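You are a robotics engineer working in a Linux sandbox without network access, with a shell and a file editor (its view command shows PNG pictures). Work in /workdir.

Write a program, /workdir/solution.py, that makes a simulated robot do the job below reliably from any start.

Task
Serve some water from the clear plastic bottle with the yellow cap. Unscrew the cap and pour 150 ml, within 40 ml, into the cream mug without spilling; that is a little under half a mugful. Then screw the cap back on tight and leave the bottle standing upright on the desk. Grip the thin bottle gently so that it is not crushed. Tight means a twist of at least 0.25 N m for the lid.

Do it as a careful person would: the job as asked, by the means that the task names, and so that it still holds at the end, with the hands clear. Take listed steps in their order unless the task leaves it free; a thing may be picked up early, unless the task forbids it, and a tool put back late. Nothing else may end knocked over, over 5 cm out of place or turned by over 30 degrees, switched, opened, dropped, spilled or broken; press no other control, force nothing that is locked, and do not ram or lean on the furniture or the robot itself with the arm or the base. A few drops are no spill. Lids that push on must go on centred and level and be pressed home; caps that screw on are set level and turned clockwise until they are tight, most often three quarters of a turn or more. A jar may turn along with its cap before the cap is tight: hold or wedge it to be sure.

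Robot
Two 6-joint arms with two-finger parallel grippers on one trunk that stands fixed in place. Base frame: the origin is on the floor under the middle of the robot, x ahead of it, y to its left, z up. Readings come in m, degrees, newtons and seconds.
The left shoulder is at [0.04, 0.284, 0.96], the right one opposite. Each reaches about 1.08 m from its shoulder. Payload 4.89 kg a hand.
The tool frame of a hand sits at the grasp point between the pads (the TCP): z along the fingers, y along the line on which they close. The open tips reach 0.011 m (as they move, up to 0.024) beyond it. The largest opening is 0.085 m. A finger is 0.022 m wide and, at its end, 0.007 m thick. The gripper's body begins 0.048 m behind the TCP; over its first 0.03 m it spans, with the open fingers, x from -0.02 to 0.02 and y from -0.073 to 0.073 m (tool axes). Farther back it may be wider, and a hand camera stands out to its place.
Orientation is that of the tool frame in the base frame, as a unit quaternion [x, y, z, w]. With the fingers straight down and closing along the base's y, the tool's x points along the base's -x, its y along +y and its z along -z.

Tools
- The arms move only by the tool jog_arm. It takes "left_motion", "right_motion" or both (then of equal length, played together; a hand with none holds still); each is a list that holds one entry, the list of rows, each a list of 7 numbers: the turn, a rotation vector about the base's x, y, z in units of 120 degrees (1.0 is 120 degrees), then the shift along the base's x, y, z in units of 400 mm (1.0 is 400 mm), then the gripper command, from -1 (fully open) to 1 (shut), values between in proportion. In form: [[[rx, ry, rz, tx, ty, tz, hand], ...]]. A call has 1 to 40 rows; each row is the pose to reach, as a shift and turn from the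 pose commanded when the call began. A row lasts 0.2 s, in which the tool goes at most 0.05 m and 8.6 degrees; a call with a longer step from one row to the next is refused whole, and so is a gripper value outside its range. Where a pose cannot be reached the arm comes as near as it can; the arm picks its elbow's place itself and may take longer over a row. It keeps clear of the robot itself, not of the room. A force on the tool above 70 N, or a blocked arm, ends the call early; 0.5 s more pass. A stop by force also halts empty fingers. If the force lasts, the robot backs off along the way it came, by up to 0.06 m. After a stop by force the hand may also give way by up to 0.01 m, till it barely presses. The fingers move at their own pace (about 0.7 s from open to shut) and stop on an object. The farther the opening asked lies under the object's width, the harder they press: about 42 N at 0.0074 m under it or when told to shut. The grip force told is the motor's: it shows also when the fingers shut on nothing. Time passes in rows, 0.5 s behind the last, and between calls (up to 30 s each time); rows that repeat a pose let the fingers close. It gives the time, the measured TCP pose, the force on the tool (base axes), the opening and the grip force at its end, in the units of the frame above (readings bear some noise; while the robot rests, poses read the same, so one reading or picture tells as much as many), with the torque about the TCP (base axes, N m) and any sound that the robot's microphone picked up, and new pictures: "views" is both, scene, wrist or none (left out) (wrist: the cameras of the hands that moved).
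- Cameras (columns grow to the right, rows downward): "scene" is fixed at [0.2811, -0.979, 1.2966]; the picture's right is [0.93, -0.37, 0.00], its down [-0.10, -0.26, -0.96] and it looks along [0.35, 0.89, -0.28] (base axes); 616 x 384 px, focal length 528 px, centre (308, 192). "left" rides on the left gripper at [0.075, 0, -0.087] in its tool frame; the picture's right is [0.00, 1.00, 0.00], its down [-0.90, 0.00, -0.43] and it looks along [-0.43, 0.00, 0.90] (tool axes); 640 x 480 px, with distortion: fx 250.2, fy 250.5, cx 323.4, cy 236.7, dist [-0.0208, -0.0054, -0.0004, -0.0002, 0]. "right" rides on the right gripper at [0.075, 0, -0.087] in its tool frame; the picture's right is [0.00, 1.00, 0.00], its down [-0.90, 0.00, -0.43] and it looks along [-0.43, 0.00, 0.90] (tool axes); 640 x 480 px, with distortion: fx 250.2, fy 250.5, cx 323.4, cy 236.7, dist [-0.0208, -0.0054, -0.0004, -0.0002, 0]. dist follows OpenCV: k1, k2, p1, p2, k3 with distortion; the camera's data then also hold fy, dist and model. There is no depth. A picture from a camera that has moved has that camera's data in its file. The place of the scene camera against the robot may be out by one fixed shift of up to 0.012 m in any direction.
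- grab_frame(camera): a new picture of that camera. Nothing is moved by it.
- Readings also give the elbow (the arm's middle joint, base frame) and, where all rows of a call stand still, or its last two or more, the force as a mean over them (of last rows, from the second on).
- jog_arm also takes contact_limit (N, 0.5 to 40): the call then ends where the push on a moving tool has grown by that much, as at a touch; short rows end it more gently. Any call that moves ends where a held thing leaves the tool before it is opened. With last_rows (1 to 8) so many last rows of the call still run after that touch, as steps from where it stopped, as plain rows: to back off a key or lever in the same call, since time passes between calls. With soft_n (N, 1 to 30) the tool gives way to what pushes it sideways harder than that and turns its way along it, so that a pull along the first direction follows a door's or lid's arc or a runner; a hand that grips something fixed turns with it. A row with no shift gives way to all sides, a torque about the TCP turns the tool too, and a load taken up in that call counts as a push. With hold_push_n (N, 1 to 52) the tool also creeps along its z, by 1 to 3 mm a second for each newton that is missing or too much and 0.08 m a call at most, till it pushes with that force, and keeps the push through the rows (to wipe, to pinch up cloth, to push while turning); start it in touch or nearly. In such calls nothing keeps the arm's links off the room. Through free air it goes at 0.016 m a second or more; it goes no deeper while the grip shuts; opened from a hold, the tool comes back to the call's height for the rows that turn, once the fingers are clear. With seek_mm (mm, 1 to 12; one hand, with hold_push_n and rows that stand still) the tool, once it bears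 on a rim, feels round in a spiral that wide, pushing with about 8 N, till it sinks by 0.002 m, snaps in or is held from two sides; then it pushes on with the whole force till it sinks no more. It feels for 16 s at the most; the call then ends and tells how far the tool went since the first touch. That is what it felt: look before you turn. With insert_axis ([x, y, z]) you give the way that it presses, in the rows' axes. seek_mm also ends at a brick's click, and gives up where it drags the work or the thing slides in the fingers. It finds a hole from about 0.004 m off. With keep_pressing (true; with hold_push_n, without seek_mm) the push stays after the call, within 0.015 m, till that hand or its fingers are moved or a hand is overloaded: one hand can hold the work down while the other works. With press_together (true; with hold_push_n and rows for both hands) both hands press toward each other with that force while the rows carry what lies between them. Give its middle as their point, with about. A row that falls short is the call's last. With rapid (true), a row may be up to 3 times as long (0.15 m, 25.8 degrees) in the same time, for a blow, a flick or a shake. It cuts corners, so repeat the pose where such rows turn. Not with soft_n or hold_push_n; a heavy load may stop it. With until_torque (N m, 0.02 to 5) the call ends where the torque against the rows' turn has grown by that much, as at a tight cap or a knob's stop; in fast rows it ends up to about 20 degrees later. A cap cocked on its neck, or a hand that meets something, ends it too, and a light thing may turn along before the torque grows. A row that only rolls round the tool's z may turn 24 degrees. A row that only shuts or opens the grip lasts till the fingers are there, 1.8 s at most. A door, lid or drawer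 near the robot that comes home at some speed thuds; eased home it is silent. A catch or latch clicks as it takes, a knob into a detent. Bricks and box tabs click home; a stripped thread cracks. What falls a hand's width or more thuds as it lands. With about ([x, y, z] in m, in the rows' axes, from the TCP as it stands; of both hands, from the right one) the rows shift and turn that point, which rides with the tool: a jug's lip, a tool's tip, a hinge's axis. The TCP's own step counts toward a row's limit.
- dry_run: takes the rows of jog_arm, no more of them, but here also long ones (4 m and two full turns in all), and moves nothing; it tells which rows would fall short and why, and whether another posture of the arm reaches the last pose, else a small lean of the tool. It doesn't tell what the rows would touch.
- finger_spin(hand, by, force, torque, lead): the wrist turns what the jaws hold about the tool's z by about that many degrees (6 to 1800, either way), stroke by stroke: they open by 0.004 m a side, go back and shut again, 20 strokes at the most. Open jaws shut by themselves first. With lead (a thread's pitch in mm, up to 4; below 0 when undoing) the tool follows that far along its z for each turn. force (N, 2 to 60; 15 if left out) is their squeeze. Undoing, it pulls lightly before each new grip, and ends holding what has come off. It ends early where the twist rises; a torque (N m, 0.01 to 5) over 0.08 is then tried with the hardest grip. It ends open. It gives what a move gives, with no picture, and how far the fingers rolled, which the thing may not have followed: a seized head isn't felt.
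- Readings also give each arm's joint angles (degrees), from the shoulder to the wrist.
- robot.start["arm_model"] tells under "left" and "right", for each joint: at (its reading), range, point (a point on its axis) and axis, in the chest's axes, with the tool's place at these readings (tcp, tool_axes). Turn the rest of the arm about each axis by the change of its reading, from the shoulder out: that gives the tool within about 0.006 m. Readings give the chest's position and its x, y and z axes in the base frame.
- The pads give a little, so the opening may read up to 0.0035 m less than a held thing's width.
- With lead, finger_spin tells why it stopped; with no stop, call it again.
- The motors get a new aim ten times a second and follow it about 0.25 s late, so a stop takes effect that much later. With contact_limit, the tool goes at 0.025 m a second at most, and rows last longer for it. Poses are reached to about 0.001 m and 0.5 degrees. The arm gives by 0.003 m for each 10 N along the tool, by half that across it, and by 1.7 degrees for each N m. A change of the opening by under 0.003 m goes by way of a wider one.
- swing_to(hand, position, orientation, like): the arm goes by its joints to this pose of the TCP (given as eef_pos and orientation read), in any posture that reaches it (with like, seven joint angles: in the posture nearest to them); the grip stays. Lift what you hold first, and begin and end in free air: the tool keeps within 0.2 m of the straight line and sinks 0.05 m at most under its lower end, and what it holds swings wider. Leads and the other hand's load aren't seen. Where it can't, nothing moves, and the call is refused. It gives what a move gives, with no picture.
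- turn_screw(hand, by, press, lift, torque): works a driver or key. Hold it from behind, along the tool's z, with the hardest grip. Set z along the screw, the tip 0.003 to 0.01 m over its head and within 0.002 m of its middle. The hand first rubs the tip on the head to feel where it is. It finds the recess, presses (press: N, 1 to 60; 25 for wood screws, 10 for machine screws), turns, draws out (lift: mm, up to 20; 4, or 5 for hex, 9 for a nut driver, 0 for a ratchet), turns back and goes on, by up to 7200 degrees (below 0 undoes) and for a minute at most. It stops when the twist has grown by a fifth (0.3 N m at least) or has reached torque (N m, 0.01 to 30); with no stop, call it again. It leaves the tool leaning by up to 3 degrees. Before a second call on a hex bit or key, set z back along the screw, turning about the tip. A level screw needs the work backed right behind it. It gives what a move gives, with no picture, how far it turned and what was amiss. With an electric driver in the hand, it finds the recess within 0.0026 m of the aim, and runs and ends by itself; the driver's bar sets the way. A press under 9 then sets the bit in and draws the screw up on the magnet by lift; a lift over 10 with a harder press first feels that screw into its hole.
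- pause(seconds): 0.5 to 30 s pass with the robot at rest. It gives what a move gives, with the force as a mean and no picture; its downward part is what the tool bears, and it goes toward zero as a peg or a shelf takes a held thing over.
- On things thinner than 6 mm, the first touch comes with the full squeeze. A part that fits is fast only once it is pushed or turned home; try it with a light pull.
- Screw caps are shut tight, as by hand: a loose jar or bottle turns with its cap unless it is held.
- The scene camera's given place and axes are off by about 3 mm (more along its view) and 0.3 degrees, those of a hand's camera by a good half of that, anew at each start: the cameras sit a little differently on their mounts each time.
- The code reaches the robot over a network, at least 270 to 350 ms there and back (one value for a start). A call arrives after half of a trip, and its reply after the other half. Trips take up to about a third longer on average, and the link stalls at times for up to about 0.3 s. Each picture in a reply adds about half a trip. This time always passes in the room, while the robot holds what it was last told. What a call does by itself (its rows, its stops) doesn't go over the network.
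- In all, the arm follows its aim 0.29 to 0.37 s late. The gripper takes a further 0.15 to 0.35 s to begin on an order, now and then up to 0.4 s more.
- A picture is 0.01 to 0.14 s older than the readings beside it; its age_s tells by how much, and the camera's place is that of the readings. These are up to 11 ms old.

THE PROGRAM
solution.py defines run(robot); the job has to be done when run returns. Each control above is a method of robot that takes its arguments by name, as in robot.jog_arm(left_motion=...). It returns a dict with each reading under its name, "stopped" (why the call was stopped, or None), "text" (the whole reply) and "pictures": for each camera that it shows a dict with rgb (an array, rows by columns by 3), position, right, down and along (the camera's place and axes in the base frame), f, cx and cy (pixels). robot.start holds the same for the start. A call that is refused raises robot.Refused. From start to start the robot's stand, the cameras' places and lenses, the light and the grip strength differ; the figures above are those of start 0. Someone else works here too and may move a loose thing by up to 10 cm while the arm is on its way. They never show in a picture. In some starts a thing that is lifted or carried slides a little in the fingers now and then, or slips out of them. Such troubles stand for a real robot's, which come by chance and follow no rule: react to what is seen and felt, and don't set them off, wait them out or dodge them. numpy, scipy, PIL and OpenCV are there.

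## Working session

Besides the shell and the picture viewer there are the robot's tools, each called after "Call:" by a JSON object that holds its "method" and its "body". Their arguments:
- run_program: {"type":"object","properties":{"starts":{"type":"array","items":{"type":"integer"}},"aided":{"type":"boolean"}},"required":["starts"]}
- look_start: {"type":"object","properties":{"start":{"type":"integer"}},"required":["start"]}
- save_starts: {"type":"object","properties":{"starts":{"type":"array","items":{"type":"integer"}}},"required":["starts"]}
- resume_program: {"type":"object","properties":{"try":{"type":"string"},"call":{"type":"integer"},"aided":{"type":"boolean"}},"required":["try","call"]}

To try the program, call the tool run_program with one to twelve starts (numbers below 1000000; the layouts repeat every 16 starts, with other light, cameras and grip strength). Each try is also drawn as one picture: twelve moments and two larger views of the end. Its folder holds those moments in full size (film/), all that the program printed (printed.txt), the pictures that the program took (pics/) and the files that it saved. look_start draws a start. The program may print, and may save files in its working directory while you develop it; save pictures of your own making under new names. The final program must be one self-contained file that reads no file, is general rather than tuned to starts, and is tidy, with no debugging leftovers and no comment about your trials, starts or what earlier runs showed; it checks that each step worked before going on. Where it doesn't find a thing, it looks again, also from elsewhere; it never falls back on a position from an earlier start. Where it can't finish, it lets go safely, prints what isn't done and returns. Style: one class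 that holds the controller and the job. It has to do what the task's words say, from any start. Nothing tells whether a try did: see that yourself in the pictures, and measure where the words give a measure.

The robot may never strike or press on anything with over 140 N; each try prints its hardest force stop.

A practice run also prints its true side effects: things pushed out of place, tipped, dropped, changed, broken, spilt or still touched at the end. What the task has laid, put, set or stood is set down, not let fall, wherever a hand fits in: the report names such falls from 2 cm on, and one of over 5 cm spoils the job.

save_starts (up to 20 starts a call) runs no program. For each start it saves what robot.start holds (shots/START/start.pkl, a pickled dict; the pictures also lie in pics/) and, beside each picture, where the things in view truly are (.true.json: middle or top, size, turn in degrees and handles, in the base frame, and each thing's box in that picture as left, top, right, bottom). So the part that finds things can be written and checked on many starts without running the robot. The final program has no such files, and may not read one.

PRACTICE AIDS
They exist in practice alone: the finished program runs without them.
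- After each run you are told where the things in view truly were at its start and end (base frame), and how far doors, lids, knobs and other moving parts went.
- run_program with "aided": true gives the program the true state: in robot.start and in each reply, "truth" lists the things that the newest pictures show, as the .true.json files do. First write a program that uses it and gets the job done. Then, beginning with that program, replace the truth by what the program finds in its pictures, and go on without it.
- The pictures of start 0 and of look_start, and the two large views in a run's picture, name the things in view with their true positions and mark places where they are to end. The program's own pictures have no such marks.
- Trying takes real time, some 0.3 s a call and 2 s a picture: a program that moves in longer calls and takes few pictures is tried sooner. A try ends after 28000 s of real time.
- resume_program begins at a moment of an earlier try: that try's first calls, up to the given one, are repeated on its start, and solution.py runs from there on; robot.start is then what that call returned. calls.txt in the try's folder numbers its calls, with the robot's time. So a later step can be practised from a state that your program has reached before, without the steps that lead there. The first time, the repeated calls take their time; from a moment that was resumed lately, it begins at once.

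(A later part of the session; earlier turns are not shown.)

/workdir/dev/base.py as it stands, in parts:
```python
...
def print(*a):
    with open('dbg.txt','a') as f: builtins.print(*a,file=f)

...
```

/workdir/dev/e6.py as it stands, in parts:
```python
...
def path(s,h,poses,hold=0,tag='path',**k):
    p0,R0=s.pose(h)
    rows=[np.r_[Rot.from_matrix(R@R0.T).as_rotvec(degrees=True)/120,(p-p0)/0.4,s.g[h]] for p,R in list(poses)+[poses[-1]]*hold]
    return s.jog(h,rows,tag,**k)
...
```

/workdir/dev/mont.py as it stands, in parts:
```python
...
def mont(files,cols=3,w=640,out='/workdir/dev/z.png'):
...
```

```bash
cd /workdir; ls; ls dev runs shots; cat dev/base.py; cat dev/lib2.py
```

```text
dev
pics
runs
shots
solution.py
start0
dev:
all_left.png
all_right.png
all_scene.png
base.py
e1.py
e2.py
e3.py
e4.py
e5.py
e6.py
e7.py
e8.py
e9.py
fmt.sh
kin.py
last.sh
lib2.py
mont.py
prof.py
short.py
vol.py
z.png

runs:
002_start0
003_start0
004_start0
004_start1
004_start2
004_start3
004_start4
004_start5
005_start1
006_start1
007_start1
008_start1
009_start2
010_start0
010_start3
011_start0
012_start0

shots:
0
1
10
11
12
13
14
15
2
3
4
5
6
7
8
9
import math, pickle
import numpy as np, cv2
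from scipy.spatial.transform import Rotation as Rot
np.set_printoptions(precision=4, suppress=True, linewidth=200)
UP=np.array([0,0,1.])
import builtins
def print(*a):
    with open('dbg.txt','a') as f: builtins.print(*a,file=f)

def side(az,pitch=0,roll=0):
    az,pitch=np.radians([az,pitch])
    z=np.array([np.cos(az)*np.cos(pitch),np.sin(az)*np.cos(pitch),-np.sin(pitch)])
    x=UP-z*z[2];x/=np.linalg.norm(x)
    return np.c_[x,np.cross(z,x),z]@Rot.from_euler('z',roll,degrees=True).as_matrix()
def down(yaw=0):
    return Rot.from_euler('z',yaw,degrees=True).as_matrix()@np.diag([-1.,1,-1])
class B:
    def __init__(s,robot):
        s.r=robot;s.st=dict(robot.start);s.g={'left':-1,'right':-1};s.n=0;s.log=[]
    def take(s,rep,tag='',full=False):
        s.n+=1
        s.st.update(rep);s.last=rep
        s.log.append((tag,rep))
        extra=[l for l in rep['text'].split('\n') if not any(l.startswith(k) for k in ('left_','right_','chest','time_s','left joints allow','right joints allow'))]
        print(f'#{s.n} t={rep.get("time_s")} {tag} stopped={rep["stopped"]}',' | '.join(extra))
        if full: print(rep['text'])
        return rep
    def show(s,h):
        t=s.st
        print('    ',h,t[h+'_eef_pos'],t[h+'_orientation'],'F',t[h+'_contact_force'],'M',s.last.get(h+'_mean force'),'T',t[h+'_wrist_torque'],'w',t[h+'_width'],'g',t[h+'_grasp_force'],t[h+'_joint angles'])
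    def pose(s,h):
        return np.array(s.st[h+'_eef_pos']),Rot.from_quat(s.st[h+'_orientation']).as_matrix()
    def jog(s,h,rows,tag='jog',**k):
        s.g[h]=rows[-1][6]
        rep=s.take(s.r.jog_arm(**{h+'_motion':[[list(map(float,r)) for r in rows]]},**k),tag+' '+h);s.show(h);return rep
    def move(s,h,p=None,R=None,step=0.04,ang=7,hold=0,tag='move',**k):
        p0,R0=s.pose(h)
        dp=np.zeros(3) if p is None else np.array(p)-p0
        dr=np.zeros(3) if R is None else Rot.from_matrix(R@R0.T).as_rotvec(degrees=True)
        return s.rel(h,dp,dr,step,ang,hold,tag,**k)
    def rel(s,h,dp=(0,0,0),dr=(0,0,0),step=0.04,ang=7,hold=0,tag='rel',**k):
        dp=np.array(dp,float);dr=np.array(dr,float)
        n=max(1,int(np.ceil(max(np.linalg.norm(dp)/step,np.linalg.norm(dr)/ang))))
        n=min(n,40-hold)
        rows=[np.r_[dr/120*a,dp/0.4*a,s.g[h]] for a in list(np.arange(1,n+1)/n)+[1]*hold]
        return s.jog(h,rows,tag,**k)
    def grip(s,h,w,n=3,**k):
        return s.jog(h,[[0]*6+[float(np.clip(1-2*w/0.085,-1,1))]]*n,f'grip {w:.4f}',**k)
    def swing(s,h,p,R,like=None):
        k={} if like is None else {'like':like}
        s.take(s.r.swing_to(hand=h,position=list(map(float,p)),orientation=Rot.from_matrix(R).as_quat().tolist(),**k),'swing '+h);s.show(h)
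    def pause(s,t):
        s.take(s.r.pause(seconds=t),f'pause {t}');s.show('left');s.show('right')
    def pic(s,c):
        rep=s.take(s.r.grab_frame(camera=c),'pic '+c)
        if 'truth' in rep: print('    truth',[x for x in rep['truth'] if x['name'] in ('lid','water bottle','mug')])
        return rep['pictures'][c]
    def truth(s,name):
        t=s.st['truth']
        if isinstance(t,dict): t=t.get('things',t)
        return [x for x in t if x['name']==name][0]
    def dump(s):
        pickle.dump(s.log,open('log.pkl','wb'))
def tr(s,cam='left'):
    s.take(s.r.grab_frame(camera=cam),'pic ')
    print('      T',[(x['name'][:3],x['centre'],x['yaw'],x['tilt']) for x in s.st['truth'] if x['name'] in ('lid','water bottle','mug')])
def path(s,h,poses,hold=0,tag='path',**k):
    p0,R0=s.pose(h)
    rows=[np.r_[Rot.from_matrix(R@R0.T).as_rotvec(degrees=True)/120,(p-p0)/0.4,s.g[h]] for p,R in list(poses)+[poses[-1]]*hold]
    return s.jog(h,rows,tag,**k)
def pour_pose(m,az,t,G,back0=0.0):
    R=side(az,0,-t)
    f=np.array([-np.sin(np.radians(az)),np.cos(np.radians(az)),0])
    h=np.interp(t,[0,30,45,60,66,72,82,90],[0.285,0.26,0.225,0.182,0.163,0.145,0.125,0.12])
    back=np.interp(t,[0,45,62],[0.125,0.05,back0])
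    lip=m+UP*h-f*back
    sn,cs=np.sin(np.radians(t)),np.cos(np.radians(t))
    return lip-R[:,0]*(0.213-G)-0.0108*(f*cs-UP*sn),R
```

```bash
cd /workdir; cat dev/e9.py; cat dev/prof.py; cat dev/mont.py; cat dev/vol.py; nproc; python3 -c "import cv2, scipy, numpy; print(cv2.__version__, scipy.__version__, numpy.__version__)"
```

```text
def run(robot):
    s=B(robot);AZ=60;G=0.11
    s.g['left']=1;s.g['right']=1-2*0.057/0.085
    m=np.array([0.74,0.262,0.75]);W0=-4.87
    P=lambda a:pour_pose(m,AZ,a,G,BACK)
    path(s,'right',[P(58)]*3)
    path(s,'right',[P(a) for a in np.linspace(58,80,NR+1)[1:]],hold=2)
    s.pic('right')
    s.take(robot.pause(seconds=2),'pause');s.show('right')
    s.take(robot.pause(seconds=2),'pause');s.show('right')
    path(s,'right',[P(a) for a in np.linspace(80,82.2,3)[1:]],hold=2)
    s.pic('right')
    s.take(robot.pause(seconds=2),'pause');s.show('right')
    path(s,'right',[P(a) for a in np.linspace(82.2,50,9)[1:]]);s.pause(4)
    path(s,'right',[P(a) for a in np.linspace(50,0,16)[1:]])
    s.rel('right',[0,-0.2,0.0],step=0.02)
    s.move('left',m+[0.13,-0.03,0.2],down(0));s.pic('left')
    s.dump()
import cv2,json,numpy as np
def proj(c,P):
    d=P-np.array(c['position']);q=np.stack([d@np.array(c[k]) for k in ('right','down','along')],-1)
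    x,y=q[...,0]/q[...,2],q[...,1]/q[...,2];k1,k2,p1,p2,k3=c.get('dist',[0]*5);r=x*x+y*y;f=1+k1*r+k2*r*r
    return np.stack([c['cx']+c['f']*(x*f+2*p1*x*y+p2*(r+2*x*x)),c['cy']+c.get('fy',c['f'])*(y*f+p1*(r+2*y*y)+2*p2*x*y)],-1)
if __name__=='__main__':
    P='runs/002_start0/pics/005_right';im=cv2.imread(P+'.png');c=json.load(open(P+'.json'))
    b=np.array([0.8,0.05,0.75]);z=b-np.array(c['position']);z[2]=0;z/=np.linalg.norm(z);y=np.cross([0,0,1],z)
    H,R=np.meshgrid(np.arange(0.23,-0.02,-0.00025),np.arange(0.05,-0.05,-0.00025),indexing='ij')
    uv=proj(c,b+H[...,None]*[0,0,1]+R[...,None]*y).astype(np.float32)
    o=cv2.remap(im,uv[...,0],uv[...,1],cv2.INTER_CUBIC);o=np.clip(o*1.5,0,255).astype(np.uint8)
    for h in np.arange(0,0.23,0.01):
        v=int((0.23-h)/0.00025);cv2.line(o,(0,v),(30,v),(0,0,255));cv2.putText(o,f'{h*1000:.0f}',(30,v+4),0,0.4,(0,0,255))
    for r in (0.032,-0.032,0.016,-0.016):
        u=int((0.05-r)/0.00025);o[::6,u]=(255,0,0)
    P='runs/002_start0/pics/005_right'
    b=np.array([0.74,0.262,0.75]);z=b-np.array(c['position']);z[2]=0;z/=np.linalg.norm(z);y=np.cross([0,0,1],z)
    H,R=np.meshgrid(np.arange(0.23,-0.02,-0.00025),np.arange(0.06,-0.08,-0.00025),indexing='ij')
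    uv=proj(c,b+H[...,None]*[0,0,1]+R[...,None]*y).astype(np.float32)
    o2=cv2.remap(im,uv[...,0],uv[...,1],cv2.INTER_CUBIC)
    cv2.imwrite('dev/z.png',np.hstack([o,o2]))
import sys,glob,cv2,numpy as np,os
def mont(files,cols=3,w=640,out='/workdir/dev/z.png'):
    ims=[]
    for f in files:
        m=cv2.imread(f) if isinstance(f,str) else f
        m=cv2.resize(m,(w,int(w*m.shape[0]/m.shape[1])),interpolation=cv2.INTER_AREA if w<m.shape[1] else cv2.INTER_CUBIC)
        if isinstance(f,str): cv2.putText(m,os.path.basename(f)[:-4],(4,18),0,0.6,(0,0,255),2)
        ims.append(m)
    H=max(m.shape[0] for m in ims)
    ims=[np.pad(m,((0,H-m.shape[0]),(0,0),(0,0))) for m in ims]
    while len(ims)%cols: ims.append(ims[0]*0)
    cv2.imwrite(out,np.vstack([np.hstack(ims[i:i+cols]) for i in range(0,len(ims),cols)]))
if __name__=='__main__':
    run=glob.glob(f'/workdir/runs/{sys.argv[1]}*')[0]
    fs=[f for f in sorted(glob.glob(run+'/pics/*.png')) if not os.path.basename(f).startswith('000')]
    if len(sys.argv)>2: fs=eval('fs['+sys.argv[2]+']') if ':' in sys.argv[2] else [f for f in fs if any(k in os.path.basename(f) for k in sys.argv[2].split(','))]
    cols=int(sys.argv[3]) if len(sys.argv)>3 else 3
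    w=int(sys.argv[4]) if len(sys.argv)>4 else 560
    mont(fs,cols,w)
import numpy as np
H=[0,0.008,0.135,0.150,0.165,0.181,0.192,0.213];R=[0.026,0.032,0.032,0.028,0.022,0.016,0.0135,0.0135]
g=np.mgrid[-0.033:0.033:0.001,-0.033:0.033:0.001,0.002:0.213:0.001].reshape(3,-1)+0.0003
r=np.interp(g[2],H,R)-np.where(g[2]>0.19,0.0027,0.0004)
g=g[:,np.hypot(g[0],g[1])<r];print('cap ml',g.shape[1]/1000,[ (h,(g[2]<h).sum()/1000) for h in (0.16,0.17,0.18)])
hh=np.linspace(0,0.213,214);rr=np.interp(hh,H,R)
for t in range(30,96,3):
    s,c=np.sin(np.radians(t)),np.cos(np.radians(t))
    z=g[2]*c-g[0]*s;lip=0.213*c-0.0108*s
    # underside relative to lip
    ux=(hh-0.213)*s+(rr-0.0108)*c; uz=(hh-0.213)*c-(rr-0.0108)*s
    out=[-uz.min()]
    for d in (0.030,0.068): out.append(-uz[ux>-d].min())
    print(t,(z<lip).sum()/1000,'lip over desk>=%.3f  over rim>= %.3f  over handle >=%.3f'%tuple(out))
2
4.12.0 1.16.1 2.3.5
```

```bash
cd /workdir; for i in 1 2 3 4 5 6 7 8; do echo "=== e$i"; cat dev/e$i.py; done; cat shots/0/pics/000_left.true.json | head -60; ls shots/0/pics; cat shots/0/pics/000_left.json
```

```text
=== e1
def run(robot):
    s=B(robot)
    print(robot.start['truth'])
    b=np.array(s.truth('water bottle')['centre']);b[2]=0.75
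    R=side(35);z=R[:,2]
    s.swing('right',b-0.15*z+UP*0.25,R,[10,30,0,110,50,-70,0])
    s.pic('right');s.pic('scene')
    s.move('right',b-0.12*z+UP*0.09,R)
    s.pic('right')
    s.move('left',b+[0,0,0.36],down(0))
    s.pic('left')
    s.pause(1);s.pause(1);s.pause(4);s.pause(4);s.pause(4)
    b=np.array(s.truth('lid')['centre']);b[2]=0.75
    s.move('right',b+UP*0.09,R,step=0.02)
    s.pic('right');s.pic('scene');s.pic('left')
    s.grip('right',0.070)
    s.grip('right',0.066)
    s.grip('right',0.0625)
    s.pause(1)
    s.pic('right')
    s.dump()
=== e2
def run(robot):
    s=B(robot)
    b=np.array(s.truth('water bottle')['centre']);b[2]=0.75
    R=side(35);z=R[:,2]
    s.swing('right',b-0.15*z+UP*0.25,R,[10,30,0,110,50,-70,0])
    s.move('right',b-0.12*z+UP*0.10,R)
    s.move('right',b+UP*0.10,R,step=0.02)
    s.grip('right',0.066)
    s.grip('right',0.0605)
    s.pause(1)
    s.rel('right',[0,0,0.02],step=0.005)
    s.pause(4)
    s.pic('right')
    w=np.array([0.68,0.03,0.75])
    s.move('right',w+UP*0.12,step=0.02)
    s.rel('right',[0,0,-0.03],step=0.003,contact_limit=3)
    s.pause(1)
    s.move('left',w+[0,0,0.32],down(0))
    s.pic('left')
    c=np.array(s.truth('lid')['centre'])
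    s.grip('left',0.05)
    s.move('left',c+[0,0,0.05],down(0))
    s.pic('left')
    s.move('left',c+[0,0,0.007],down(0),step=0.01)
    s.pic('left');s.pic('right');s.pic('scene')
    s.take(robot.finger_spin(hand='left',by=-900,force=30,torque=1.0,lead=-3),'spin',True)
    s.pic('left');s.pic('right');s.pic('scene')
    s.dump()
=== e3
def run(robot):
    s=B(robot)
    W={0.5171:0.0595,0.579:0.0585,0.46:0.0575,0.4802:0.0565,0.5571:0.0555,0.5372:0.054}[robot.start['left_eef_pos'][0]]
    b=np.array(s.truth('water bottle')['centre']);b[2]=0.75
    R=side(35);z=R[:,2]
    s.swing('right',b-0.15*z+UP*0.25,R,[10,30,0,110,50,-70,0])
    s.move('right',b-0.12*z+UP*0.10,R)
    s.pic('right')
    b=np.array(s.truth('water bottle')['centre']);b[2]=0.75
    s.move('right',b-0.12*z+UP*0.10,R)
    s.move('right',b+UP*0.10,R,step=0.02)
    s.grip('right',0.068)
    s.grip('right',W)
    s.rel('right',[0,0,0.02],step=0.005)
    s.pause(4)
    s.take(robot.grab_frame(camera='right'))
    print(W,s.st['right_width'],s.st['right_grasp_force'])
=== e4
def tr(s):
    s.take(s.r.grab_frame(camera='left'))
    print('      T',[(x['name'],x['centre'],x['yaw'],x['tilt']) for x in s.st['truth'] if x['name'] in ('lid','water bottle')])
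def run(robot):
    s=B(robot)
    b=np.array(s.truth('water bottle')['centre']);b[2]=0.75
    R=side(35);z=R[:,2]
    s.swing('right',b-0.15*z+UP*0.25,R,[10,30,0,110,50,-70,0])
    s.move('right',b-0.12*z+UP*0.11,R)
    s.move('right',b+UP*0.11,R,step=0.02)
    s.grip('right',0.068)
    s.grip('right',0.0585)
    s.rel('right',[0,0,0.02],step=0.005)
    w=np.array([0.68,0.03,0.75])
    s.move('right',w+UP*0.13,step=0.02)
    s.rel('right',[0,0,-0.03],step=0.003,contact_limit=5)
    s.grip('right',0.068)
    s.grip('right',0.0585)
    s.move('left',w+[0,0,0.32],down(-90))
    s.move('left',w+[0,0,0.32],down(-180))
    s.pic('left')
    c=np.array(s.truth('lid')['centre'])
    s.grip('left',0.045)
    s.move('left',c+[0,0,0.012],down(-180),step=0.01)
    s.pic('right')
    s.grip('left',0)
    s.pic('right');tr(s)
    for i in range(6):
        s.rel('left',[0,0,0],[0,0,3],hold=2);s.show('right')
    tr(s)
    for i in range(4):
        s.rel('left',[0,0,0],[0,0,10],hold=2);s.show('right')
    tr(s)
    for i in range(6):
        s.rel('left',[0,0,0.003*45/360],[0,0,45],hold=2);s.show('right');tr(s)
    s.pic('right')
    s.grip('left',0.045)
    tr(s)
    s.rel('left',[0,0,0],[0,0,-160]);s.rel('left',[0,0,0],[0,0,-160])
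    s.grip('left',0)
    for i in range(6):
        s.rel('left',[0,0,0.003*45/360+0.0003],[0,0,45],hold=2);s.show('right');tr(s)
    s.rel('left',[0,0,0.03],step=0.002,contact_limit=6);tr(s)
    s.pic('right');s.pic('scene')
    s.dump()
=== e5
def tr(s):
    s.take(s.r.grab_frame(camera='left'),'pic ')
    print('      T',[(x['name'][:3],x['centre'],x['yaw'],x['tilt']) for x in s.st['truth'] if x['name'] in ('lid','water bottle')])
def run(robot):
    s=B(robot)
    s.g['left']=1;s.g['right']=1-2*0.0585/0.085
    s.pause(0.5)
    s.move('left',None,down(140))
    tr(s)
    s.move('left',[0.680,0.031,0.985]);tr(s)
    for i in range(8):
        s.rel('left',[0,0,-0.002],hold=3);tr(s)
        if s.st['left_mean force'][2]>8: break
    s.pic('right')
    for i in range(7):
        s.rel('left',[0,0,0],[0,0,-45],hold=2,hold_push_n=5,until_torque=0.3);tr(s)
    s.pic('right')
    s.dump()
=== e6
def tr(s,cam='left'):
    s.take(s.r.grab_frame(camera=cam),'pic ')
    print('      T',[(x['name'][:3],x['centre'],x['yaw'],x['tilt'])+tuple(v for k,v in x.items() if k not in ('name','centre','yaw','tilt','size','foot_top_z','handles')) for x in s.st['truth'] if x['name'] in ('lid','water bottle','mug')])
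def path(s,h,poses,hold=0,tag='path',**k):
    p0,R0=s.pose(h)
    rows=[np.r_[Rot.from_matrix(R@R0.T).as_rotvec(degrees=True)/120,(p-p0)/0.4,s.g[h]] for p,R in list(poses)+[poses[-1]]*hold]
    return s.jog(h,rows,tag,**k)
G=0.09
def pour_pose(m,az,t):
    R=side(az,0,-t)
    f=np.array([-np.sin(np.radians(az)),np.cos(np.radians(az)),0])
    if R[:,0]@f<0: R=side(az,0,t)
    h=np.interp(t,[0,30,45,60,66,72,82,90],[0.245,0.24,0.205,0.165,0.15,0.138,0.122,0.118])
    back=np.interp(t,[0,45,66],[0.125,0.05,0.014])
    lip=m+UP*h-f*back
    sn,cs=np.sin(np.radians(t)),np.cos(np.radians(t))
    return lip-R[:,0]*(0.213-G)-0.0108*(f*cs-UP*sn),R
def run(robot):
    s=B(robot);AZ=30
    b=np.array(s.truth('water bottle')['centre']);b[2]=0.75
    R=side(AZ);z=R[:,2]
    s.swing('right',b-0.17*z+UP*0.25,R,[10,30,0,110,50,-70,0])
    s.move('right',b-0.15*z+UP*G,R);tr(s,'right')
    b=np.array(s.truth('water bottle')['centre']);b[2]=0.75
    s.move('right',b-0.08*z+UP*G,R);tr(s,'right')
    b=np.array(s.truth('water bottle')['centre']);b[2]=0.75
    s.move('right',b+UP*G,R,step=0.02);tr(s,'right')
    s.grip('right',0.068)
    s.grip('right',0.0585)
    s.rel('right',[0,0,0.02],step=0.005)
    w=np.array([0.68,b[1]-0.02,0.75])
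    s.move('right',w+UP*(G+0.02),step=0.02);s.pause(3);tr(s,'right')
    s.rel('right',[0,0,-0.03],step=0.003,contact_limit=5)
    s.grip('right',0.068)
    s.grip('right',0.0585)
    s.move('left',w+[0,0,0.28],down(0));tr(s)
    s.move('left',w+[0,0,0.28],down(-80));tr(s)
    s.move('left',w+[0,0,0.28],down(-170));tr(s)
    c=np.array(s.truth('lid')['centre'])
    s.grip('left',0.045)
    s.move('left',c+[0,0,0.014],down(-170),step=0.01);tr(s)
    s.grip('left',0);tr(s)
    s.rel('left',[0,0,0],[0,0,30],ang=3)
    s.rel('left',[0,0,0.0033],[0,0,285],ang=12);tr(s)
    s.rel('left',[0,0,0.03],step=0.002,contact_limit=6);tr(s)
    m=np.array(s.truth('mug')['centre']);m[2]=0.75
    s.move('left',None,down(40))
    s.move('left',m+[0.0,0.13,0.26],down(-60));tr(s)
    s.rel('right',[0,0,0.03],step=0.005);s.pause(4)
    m=np.array(s.truth('mug')['centre']);m[2]=0.75
    s.move('right',*pour_pose(m,AZ,0),step=0.015);tr(s)
    path(s,'right',[pour_pose(m,AZ,t) for t in np.linspace(2,62,31)]);s.pause(4);tr(s)
    W0=s.st['right_mean force'][2]
    t=62
    while t<90:
        dt=2 if t<76 else 1
        path(s,'right',[pour_pose(m,AZ,a) for a in np.linspace(t,t+dt,4)[1:]],hold=5,tag=f'tilt {t+dt}');t+=dt
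        s.take(robot.pause(seconds=2),'pause');s.show('right')
        if t in (72,76,79,81): tr(s);s.pic('right');s.pic('scene')
        if s.st['right_mean force'][2]-W0>1.37: break
    s.take(robot.pause(seconds=2),'pause');s.show('right')
    path(s,'right',[pour_pose(m,AZ,a) for a in np.linspace(t,0,31)[1:]]);s.pause(4);tr(s)
    s.move('right',w+UP*(G+0.02),R,step=0.015)
    s.rel('right',[0,0,-0.03],step=0.003,contact_limit=5);tr(s)
    s.dump()
=== e7
def run(robot):
    s=B(robot);AZ=35;G=0.11
    b=np.array(s.truth('water bottle')['centre']);b[2]=0.75
    R=side(AZ);z=R[:,2]
    s.swing('right',b-0.17*z+UP*0.25,R,[10,30,0,110,50,-70,0])
    s.move('right',b-0.12*z+UP*G,R)
    s.move('right',b+UP*G,R,step=0.02)
    s.grip('right',0.068)
    s.grip('right',0.057)
    s.rel('right',[0,0,0.02],step=0.005)
    w=np.array([0.68,b[1]-0.02,0.75])
    s.move('right',w+UP*(G+0.02),step=0.02)
    s.rel('right',[0,0,-0.03],step=0.003,contact_limit=5)
    s.grip('right',0.068)
    s.grip('right',0.057)
    s.move('left',w+[0,0,0.28],down(-80))
    s.move('left',w+[0,0,0.28],down(-185));tr(s)
    c=np.array(s.truth('lid')['centre'])
    s.grip('left',0.045)
    s.move('left',c+[0,0,0.014],down(-185),step=0.01)
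    s.grip('left',0)
    s.rel('left',[0,0,0],[0,0,30],ang=3)
    s.rel('left',[0,0,0.0033],[0,0,300],ang=12)
    s.rel('left',[0,0,0.03],step=0.002,contact_limit=6);tr(s)
    m=np.array(s.truth('mug')['centre']);m[2]=0.75
    s.move('left',None,down(40))
    s.move('left',m+[-0.08,0.2,0.26],down(0))
    s.rel('right',[0,0,0.03],step=0.005);s.pause(4)
    s.move('right',*pour_pose(m,60,0,G),step=0.015,ang=4)
    path(s,'right',[pour_pose(m,60,t,G) for t in np.linspace(2,58,29)]);s.pause(4);tr(s,'right')
    s.dump()
=== e8
def run(robot):
    s=B(robot);AZ=60;G=0.11
    s.g['left']=1;s.g['right']=1-2*0.057/0.085
    m=np.array([0.74,0.262,0.75]);W0=-4.87
    path(s,'right',[pour_pose(m,AZ,a,G) for a in np.linspace(58,66,6)[1:]]);t=66
    while t<90:
        dt=2
        path(s,'right',[pour_pose(m,AZ,a,G) for a in np.linspace(t,t+dt,4)[1:]],hold=3,tag=f'tilt {t+dt}');t+=dt
        s.pic('right')
        s.take(robot.pause(seconds=2),'pause');s.show('right')
        if s.st['right_mean force'][2]-W0>1.2: break
    s.pic('scene')
    path(s,'right',[pour_pose(m,AZ,a,G) for a in np.linspace(t,50,11)[1:]]);s.pause(4);tr(s,'right')
    s.dump()
{"time_s": 0.0, "things": [{"name": "water bottle", "centre": [0.8, 0.05, 0.856], "size": [0.064, 0.064, 0.213], "yaw": 0.0, "tilt": 0, "foot_top_z": [0.75, 0.963], "box": [218, 271, 267, 353]}, {"name": "mug", "centre": [0.74, 0.262, 0.797], "size": [0.116, 0.078, 0.095], "yaw": -90.0, "tilt": 0, "foot_top_z": [0.75, 0.845], "handles": [[0.74, 0.208, 0.805]], "box": [317, 246, 375, 301]}, {"name": "lid", "centre": [0.8, 0.05, 0.96], "size": [0.032, 0.032, 0.013], "yaw": 0.0, "tilt": 0, "foot_top_z": [0.953, 0.966], "box": [213, 345, 234, 364]}]}000_left.json
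000_left.png
000_left.true.json
000_right.json
000_right.png
000_right.true.json
000_scene.json
000_scene.png
000_scene.true.json
{"position": [0.4423, 0.2171, 1.2507], "right": [0.0005, 1.0, 0.0011], "down": [0.9025, -0.0009, 0.4307], "along": [0.4307, 0.0008, -0.9025], "f": 250.2, "cx": 323.4, "cy": 236.7, "fy": 250.5, "dist": [-0.0208, -0.0054, -0.0004, -0.0002, 0], "model": "radial", "age_s": 0.108}
```

View /workdir/dev/all_scene.png

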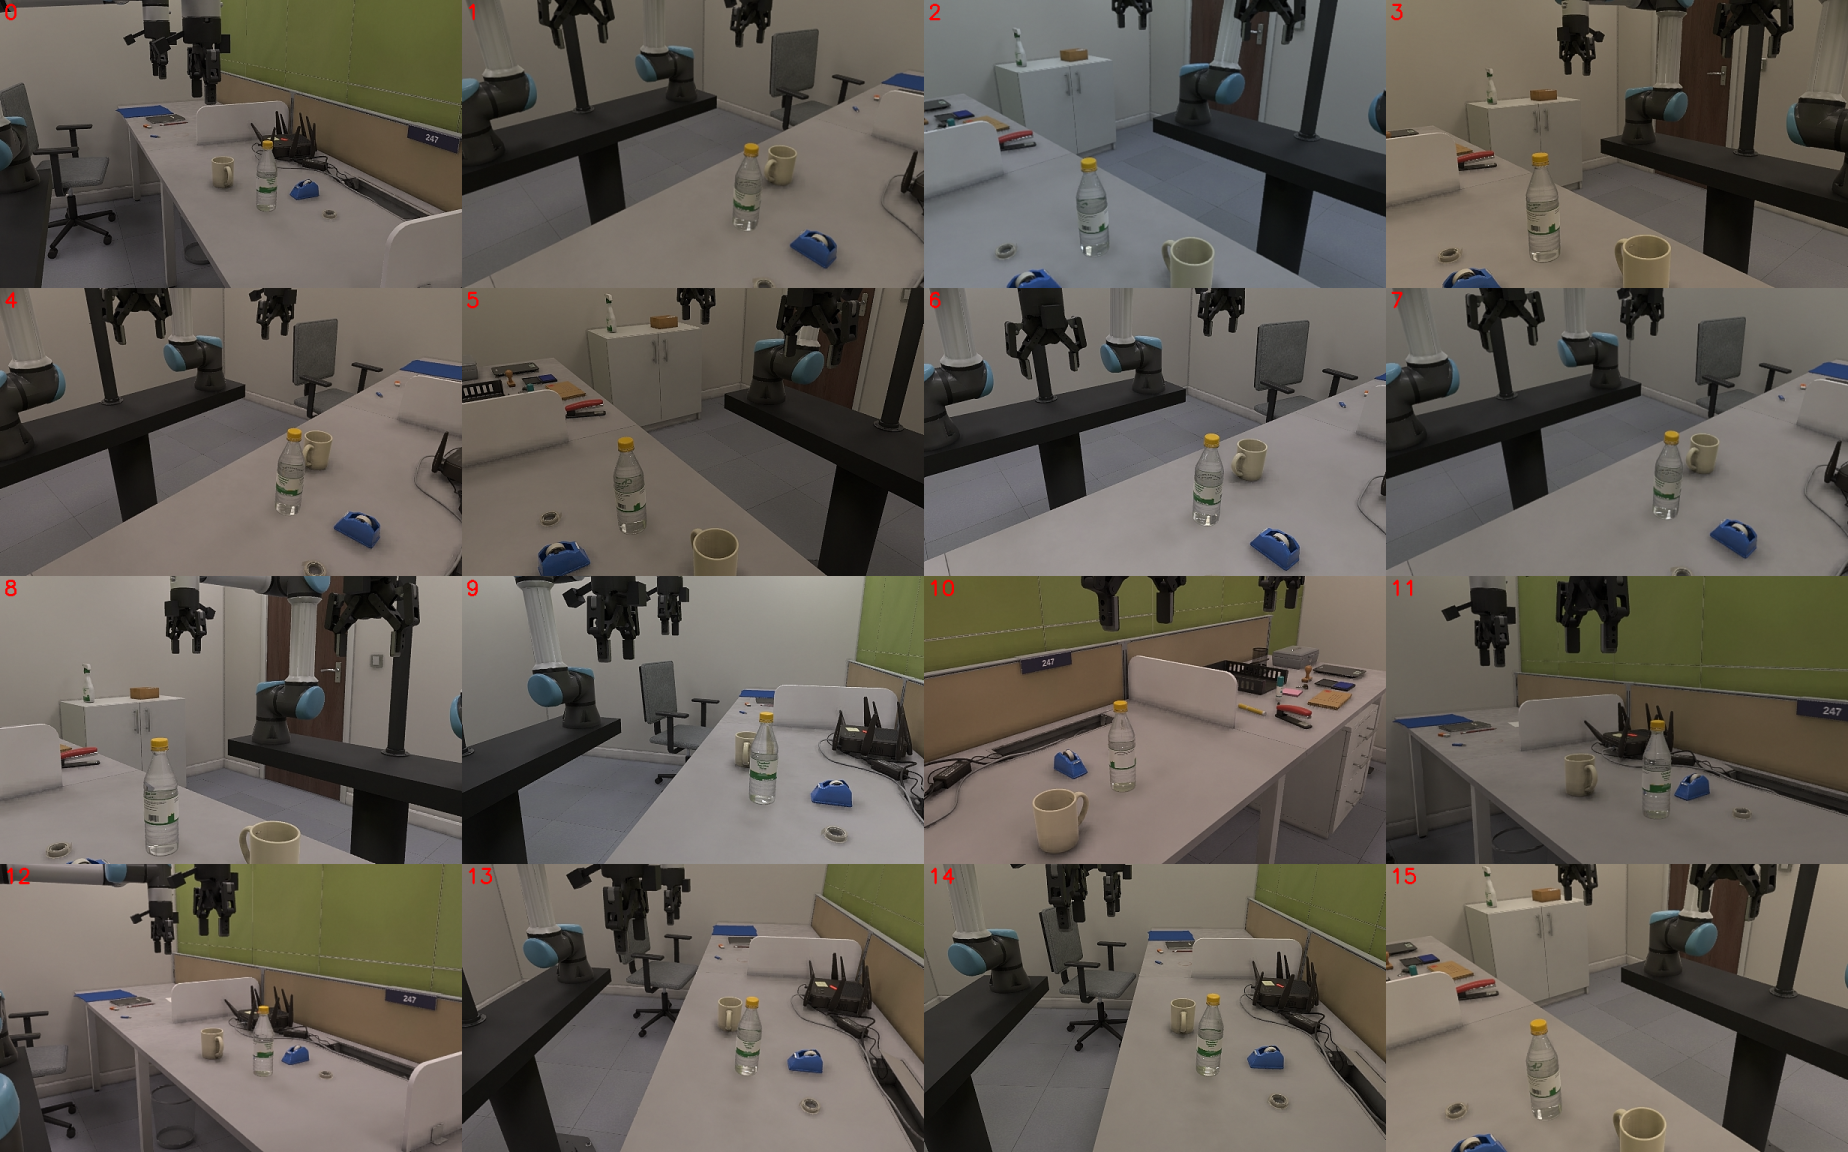

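View /workdir/dev/all_left.png

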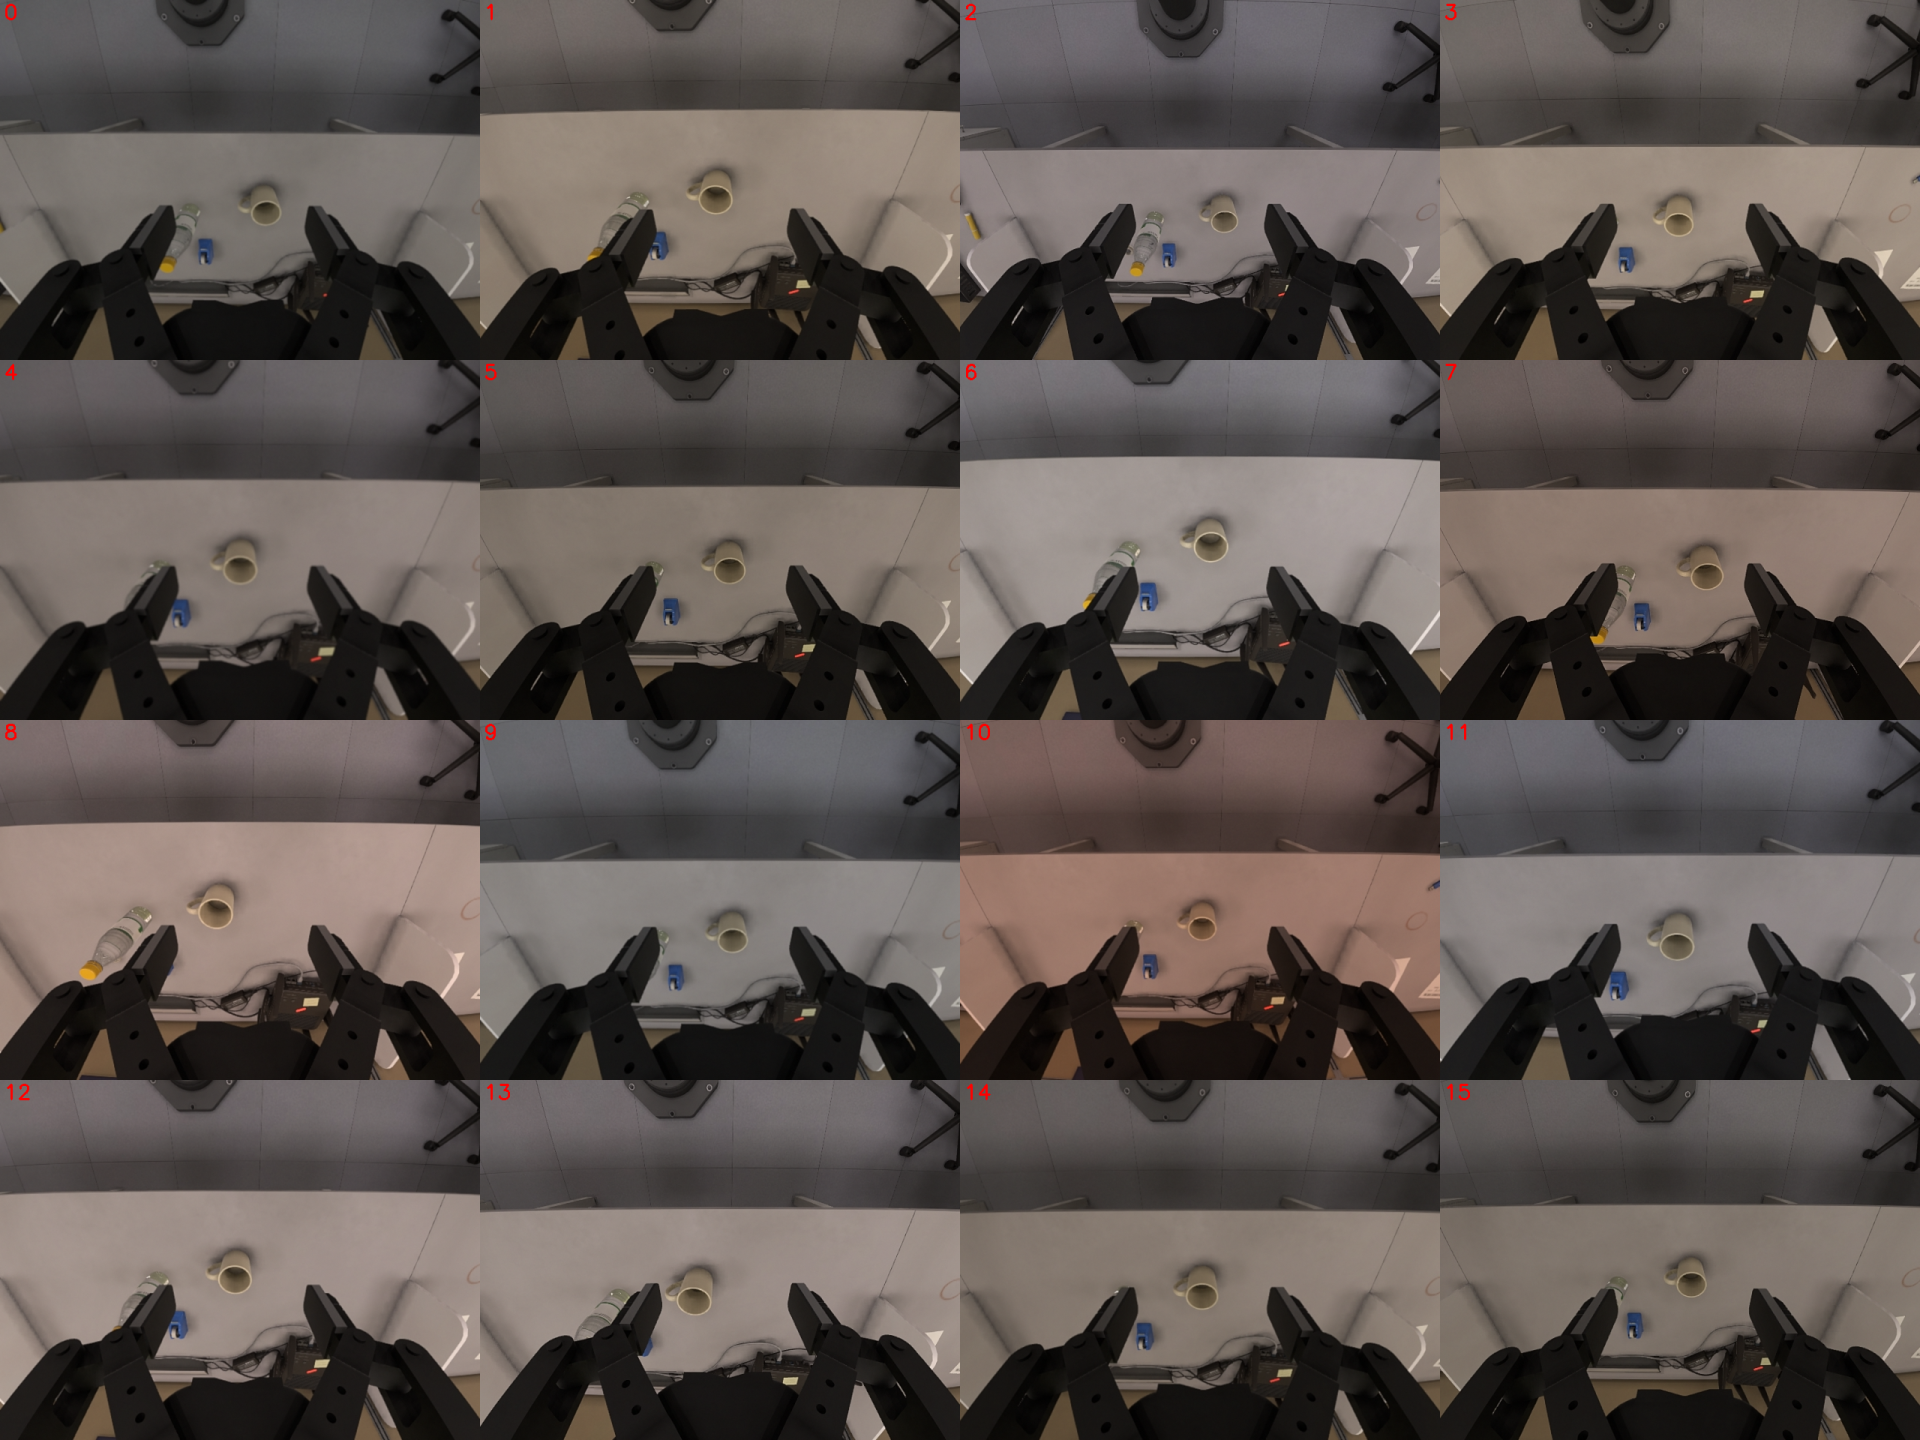

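```bash
cd /workdir; cat > dev/logs.py <<'EOF'
import pickle,glob,numpy as np,cv2,sys
sys.path.insert(0,'/workdir/dev')
from mont import mont
def pics(run):
    out=[]
    f=glob.glob(f'/workdir/runs/{run}*/log.pkl')
    for ff in sorted(f):
        log=pickle.load(open(ff,'rb'));st={}
        for i,(tag,rep) in enumerate(log):
            st.update(rep)
            for c,p in rep.get('pictures',{}).items():
                out.append(dict(run=ff.split('/')[-2],i=i,cam=c,pic=p,st=dict(st),truth=rep.get('truth'),tag=tag))
    return out
def lab(e,img=None):
    m=np.ascontiguousarray((e['pic']['rgb'] if img is None else img)[...,::-1])
    cv2.putText(m,f"{e['run']} {e['i']} {e['cam']}",(4,22),0,0.8,(0,0,255),2);return m
if __name__=='__main__':
    for r in ['002','003','005','007','008','009','010','011','012']:
        P=pics(r);print(r,[(e['i'],e['cam'][0]) for e in P])
EOF
python3 dev/logs.py
```

```text
002 [(1, 'r'), (2, 's'), (4, 'r'), (6, 'l'), (13, 'r'), (14, 's'), (15, 'l'), (20, 'r')]
003 [(8, 'r'), (13, 'l'), (16, 'l'), (18, 'l'), (19, 'r'), (20, 's'), (22, 'l'), (23, 'r'), (24, 's')]
005 [(12, 'l'), (15, 'r'), (17, 'r'), (18, 'l'), (25, 'l'), (30, 'l'), (32, 'l'), (34, 'l'), (36, 'l'), (38, 'l'), (40, 'l'), (42, 'l'), (43, 'r'), (45, 'l'), (50, 'l'), (52, 'l'), (54, 'l'), (56, 'l'), (58, 'l'), (60, 'l'), (62, 'l'), (63, 'r'), (64, 's')]
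007 [(2, 'l'), (4, 'l'), (6, 'l'), (8, 'l'), (10, 'l'), (12, 'l'), (14, 'l'), (16, 'l'), (18, 'l'), (20, 'l'), (21, 'r'), (23, 'l'), (25, 'l'), (27, 'l'), (29, 'l'), (31, 'l'), (33, 'l'), (35, 'l'), (36, 'r')]
008 [(2, 'r'), (4, 'r'), (6, 'r'), (12, 'r'), (17, 'l'), (19, 'l'), (21, 'l'), (24, 'l'), (26, 'l'), (29, 'l'), (31, 'l'), (34, 'l'), (38, 'l'), (41, 'l'), (52, 'l'), (53, 'r'), (54, 's'), (59, 'l'), (60, 'r'), (61, 's'), (68, 'l'), (69, 'r'), (70, 's'), (75, 'l'), (76, 'r'), (77, 's'), (87, 'l'), (90, 'l')]
009 []
010 [(12, 'l'), (19, 'l'), (27, 'r'), (12, 'l'), (19, 'l'), (27, 'r')]
011 [(2, 'r'), (5, 'r'), (8, 'r'), (11, 'r'), (14, 'r'), (17, 'r'), (20, 'r'), (23, 'r'), (25, 's'), (28, 'r')]
012 [(2, 'r'), (6, 'r'), (13, 'l')]
```

```bash
cd /workdir; python3 -c "
from dev.logs import *
S=[('002',[1,4,6,13]),('003',[8,13,16]),('005',[12,15,18,62,63]),('007',[2,21]),('010',[27]),('011',[2,11,23]),('012',[2,13])]
ims=[]
for r,ii in S:
    seen=set()
    for e in pics(r):
        if e['i'] in ii and e['i'] not in seen: seen.add(e['i']);ims.append(lab(e))
mont(ims,4,480)
"
```

```text
(no output)
```

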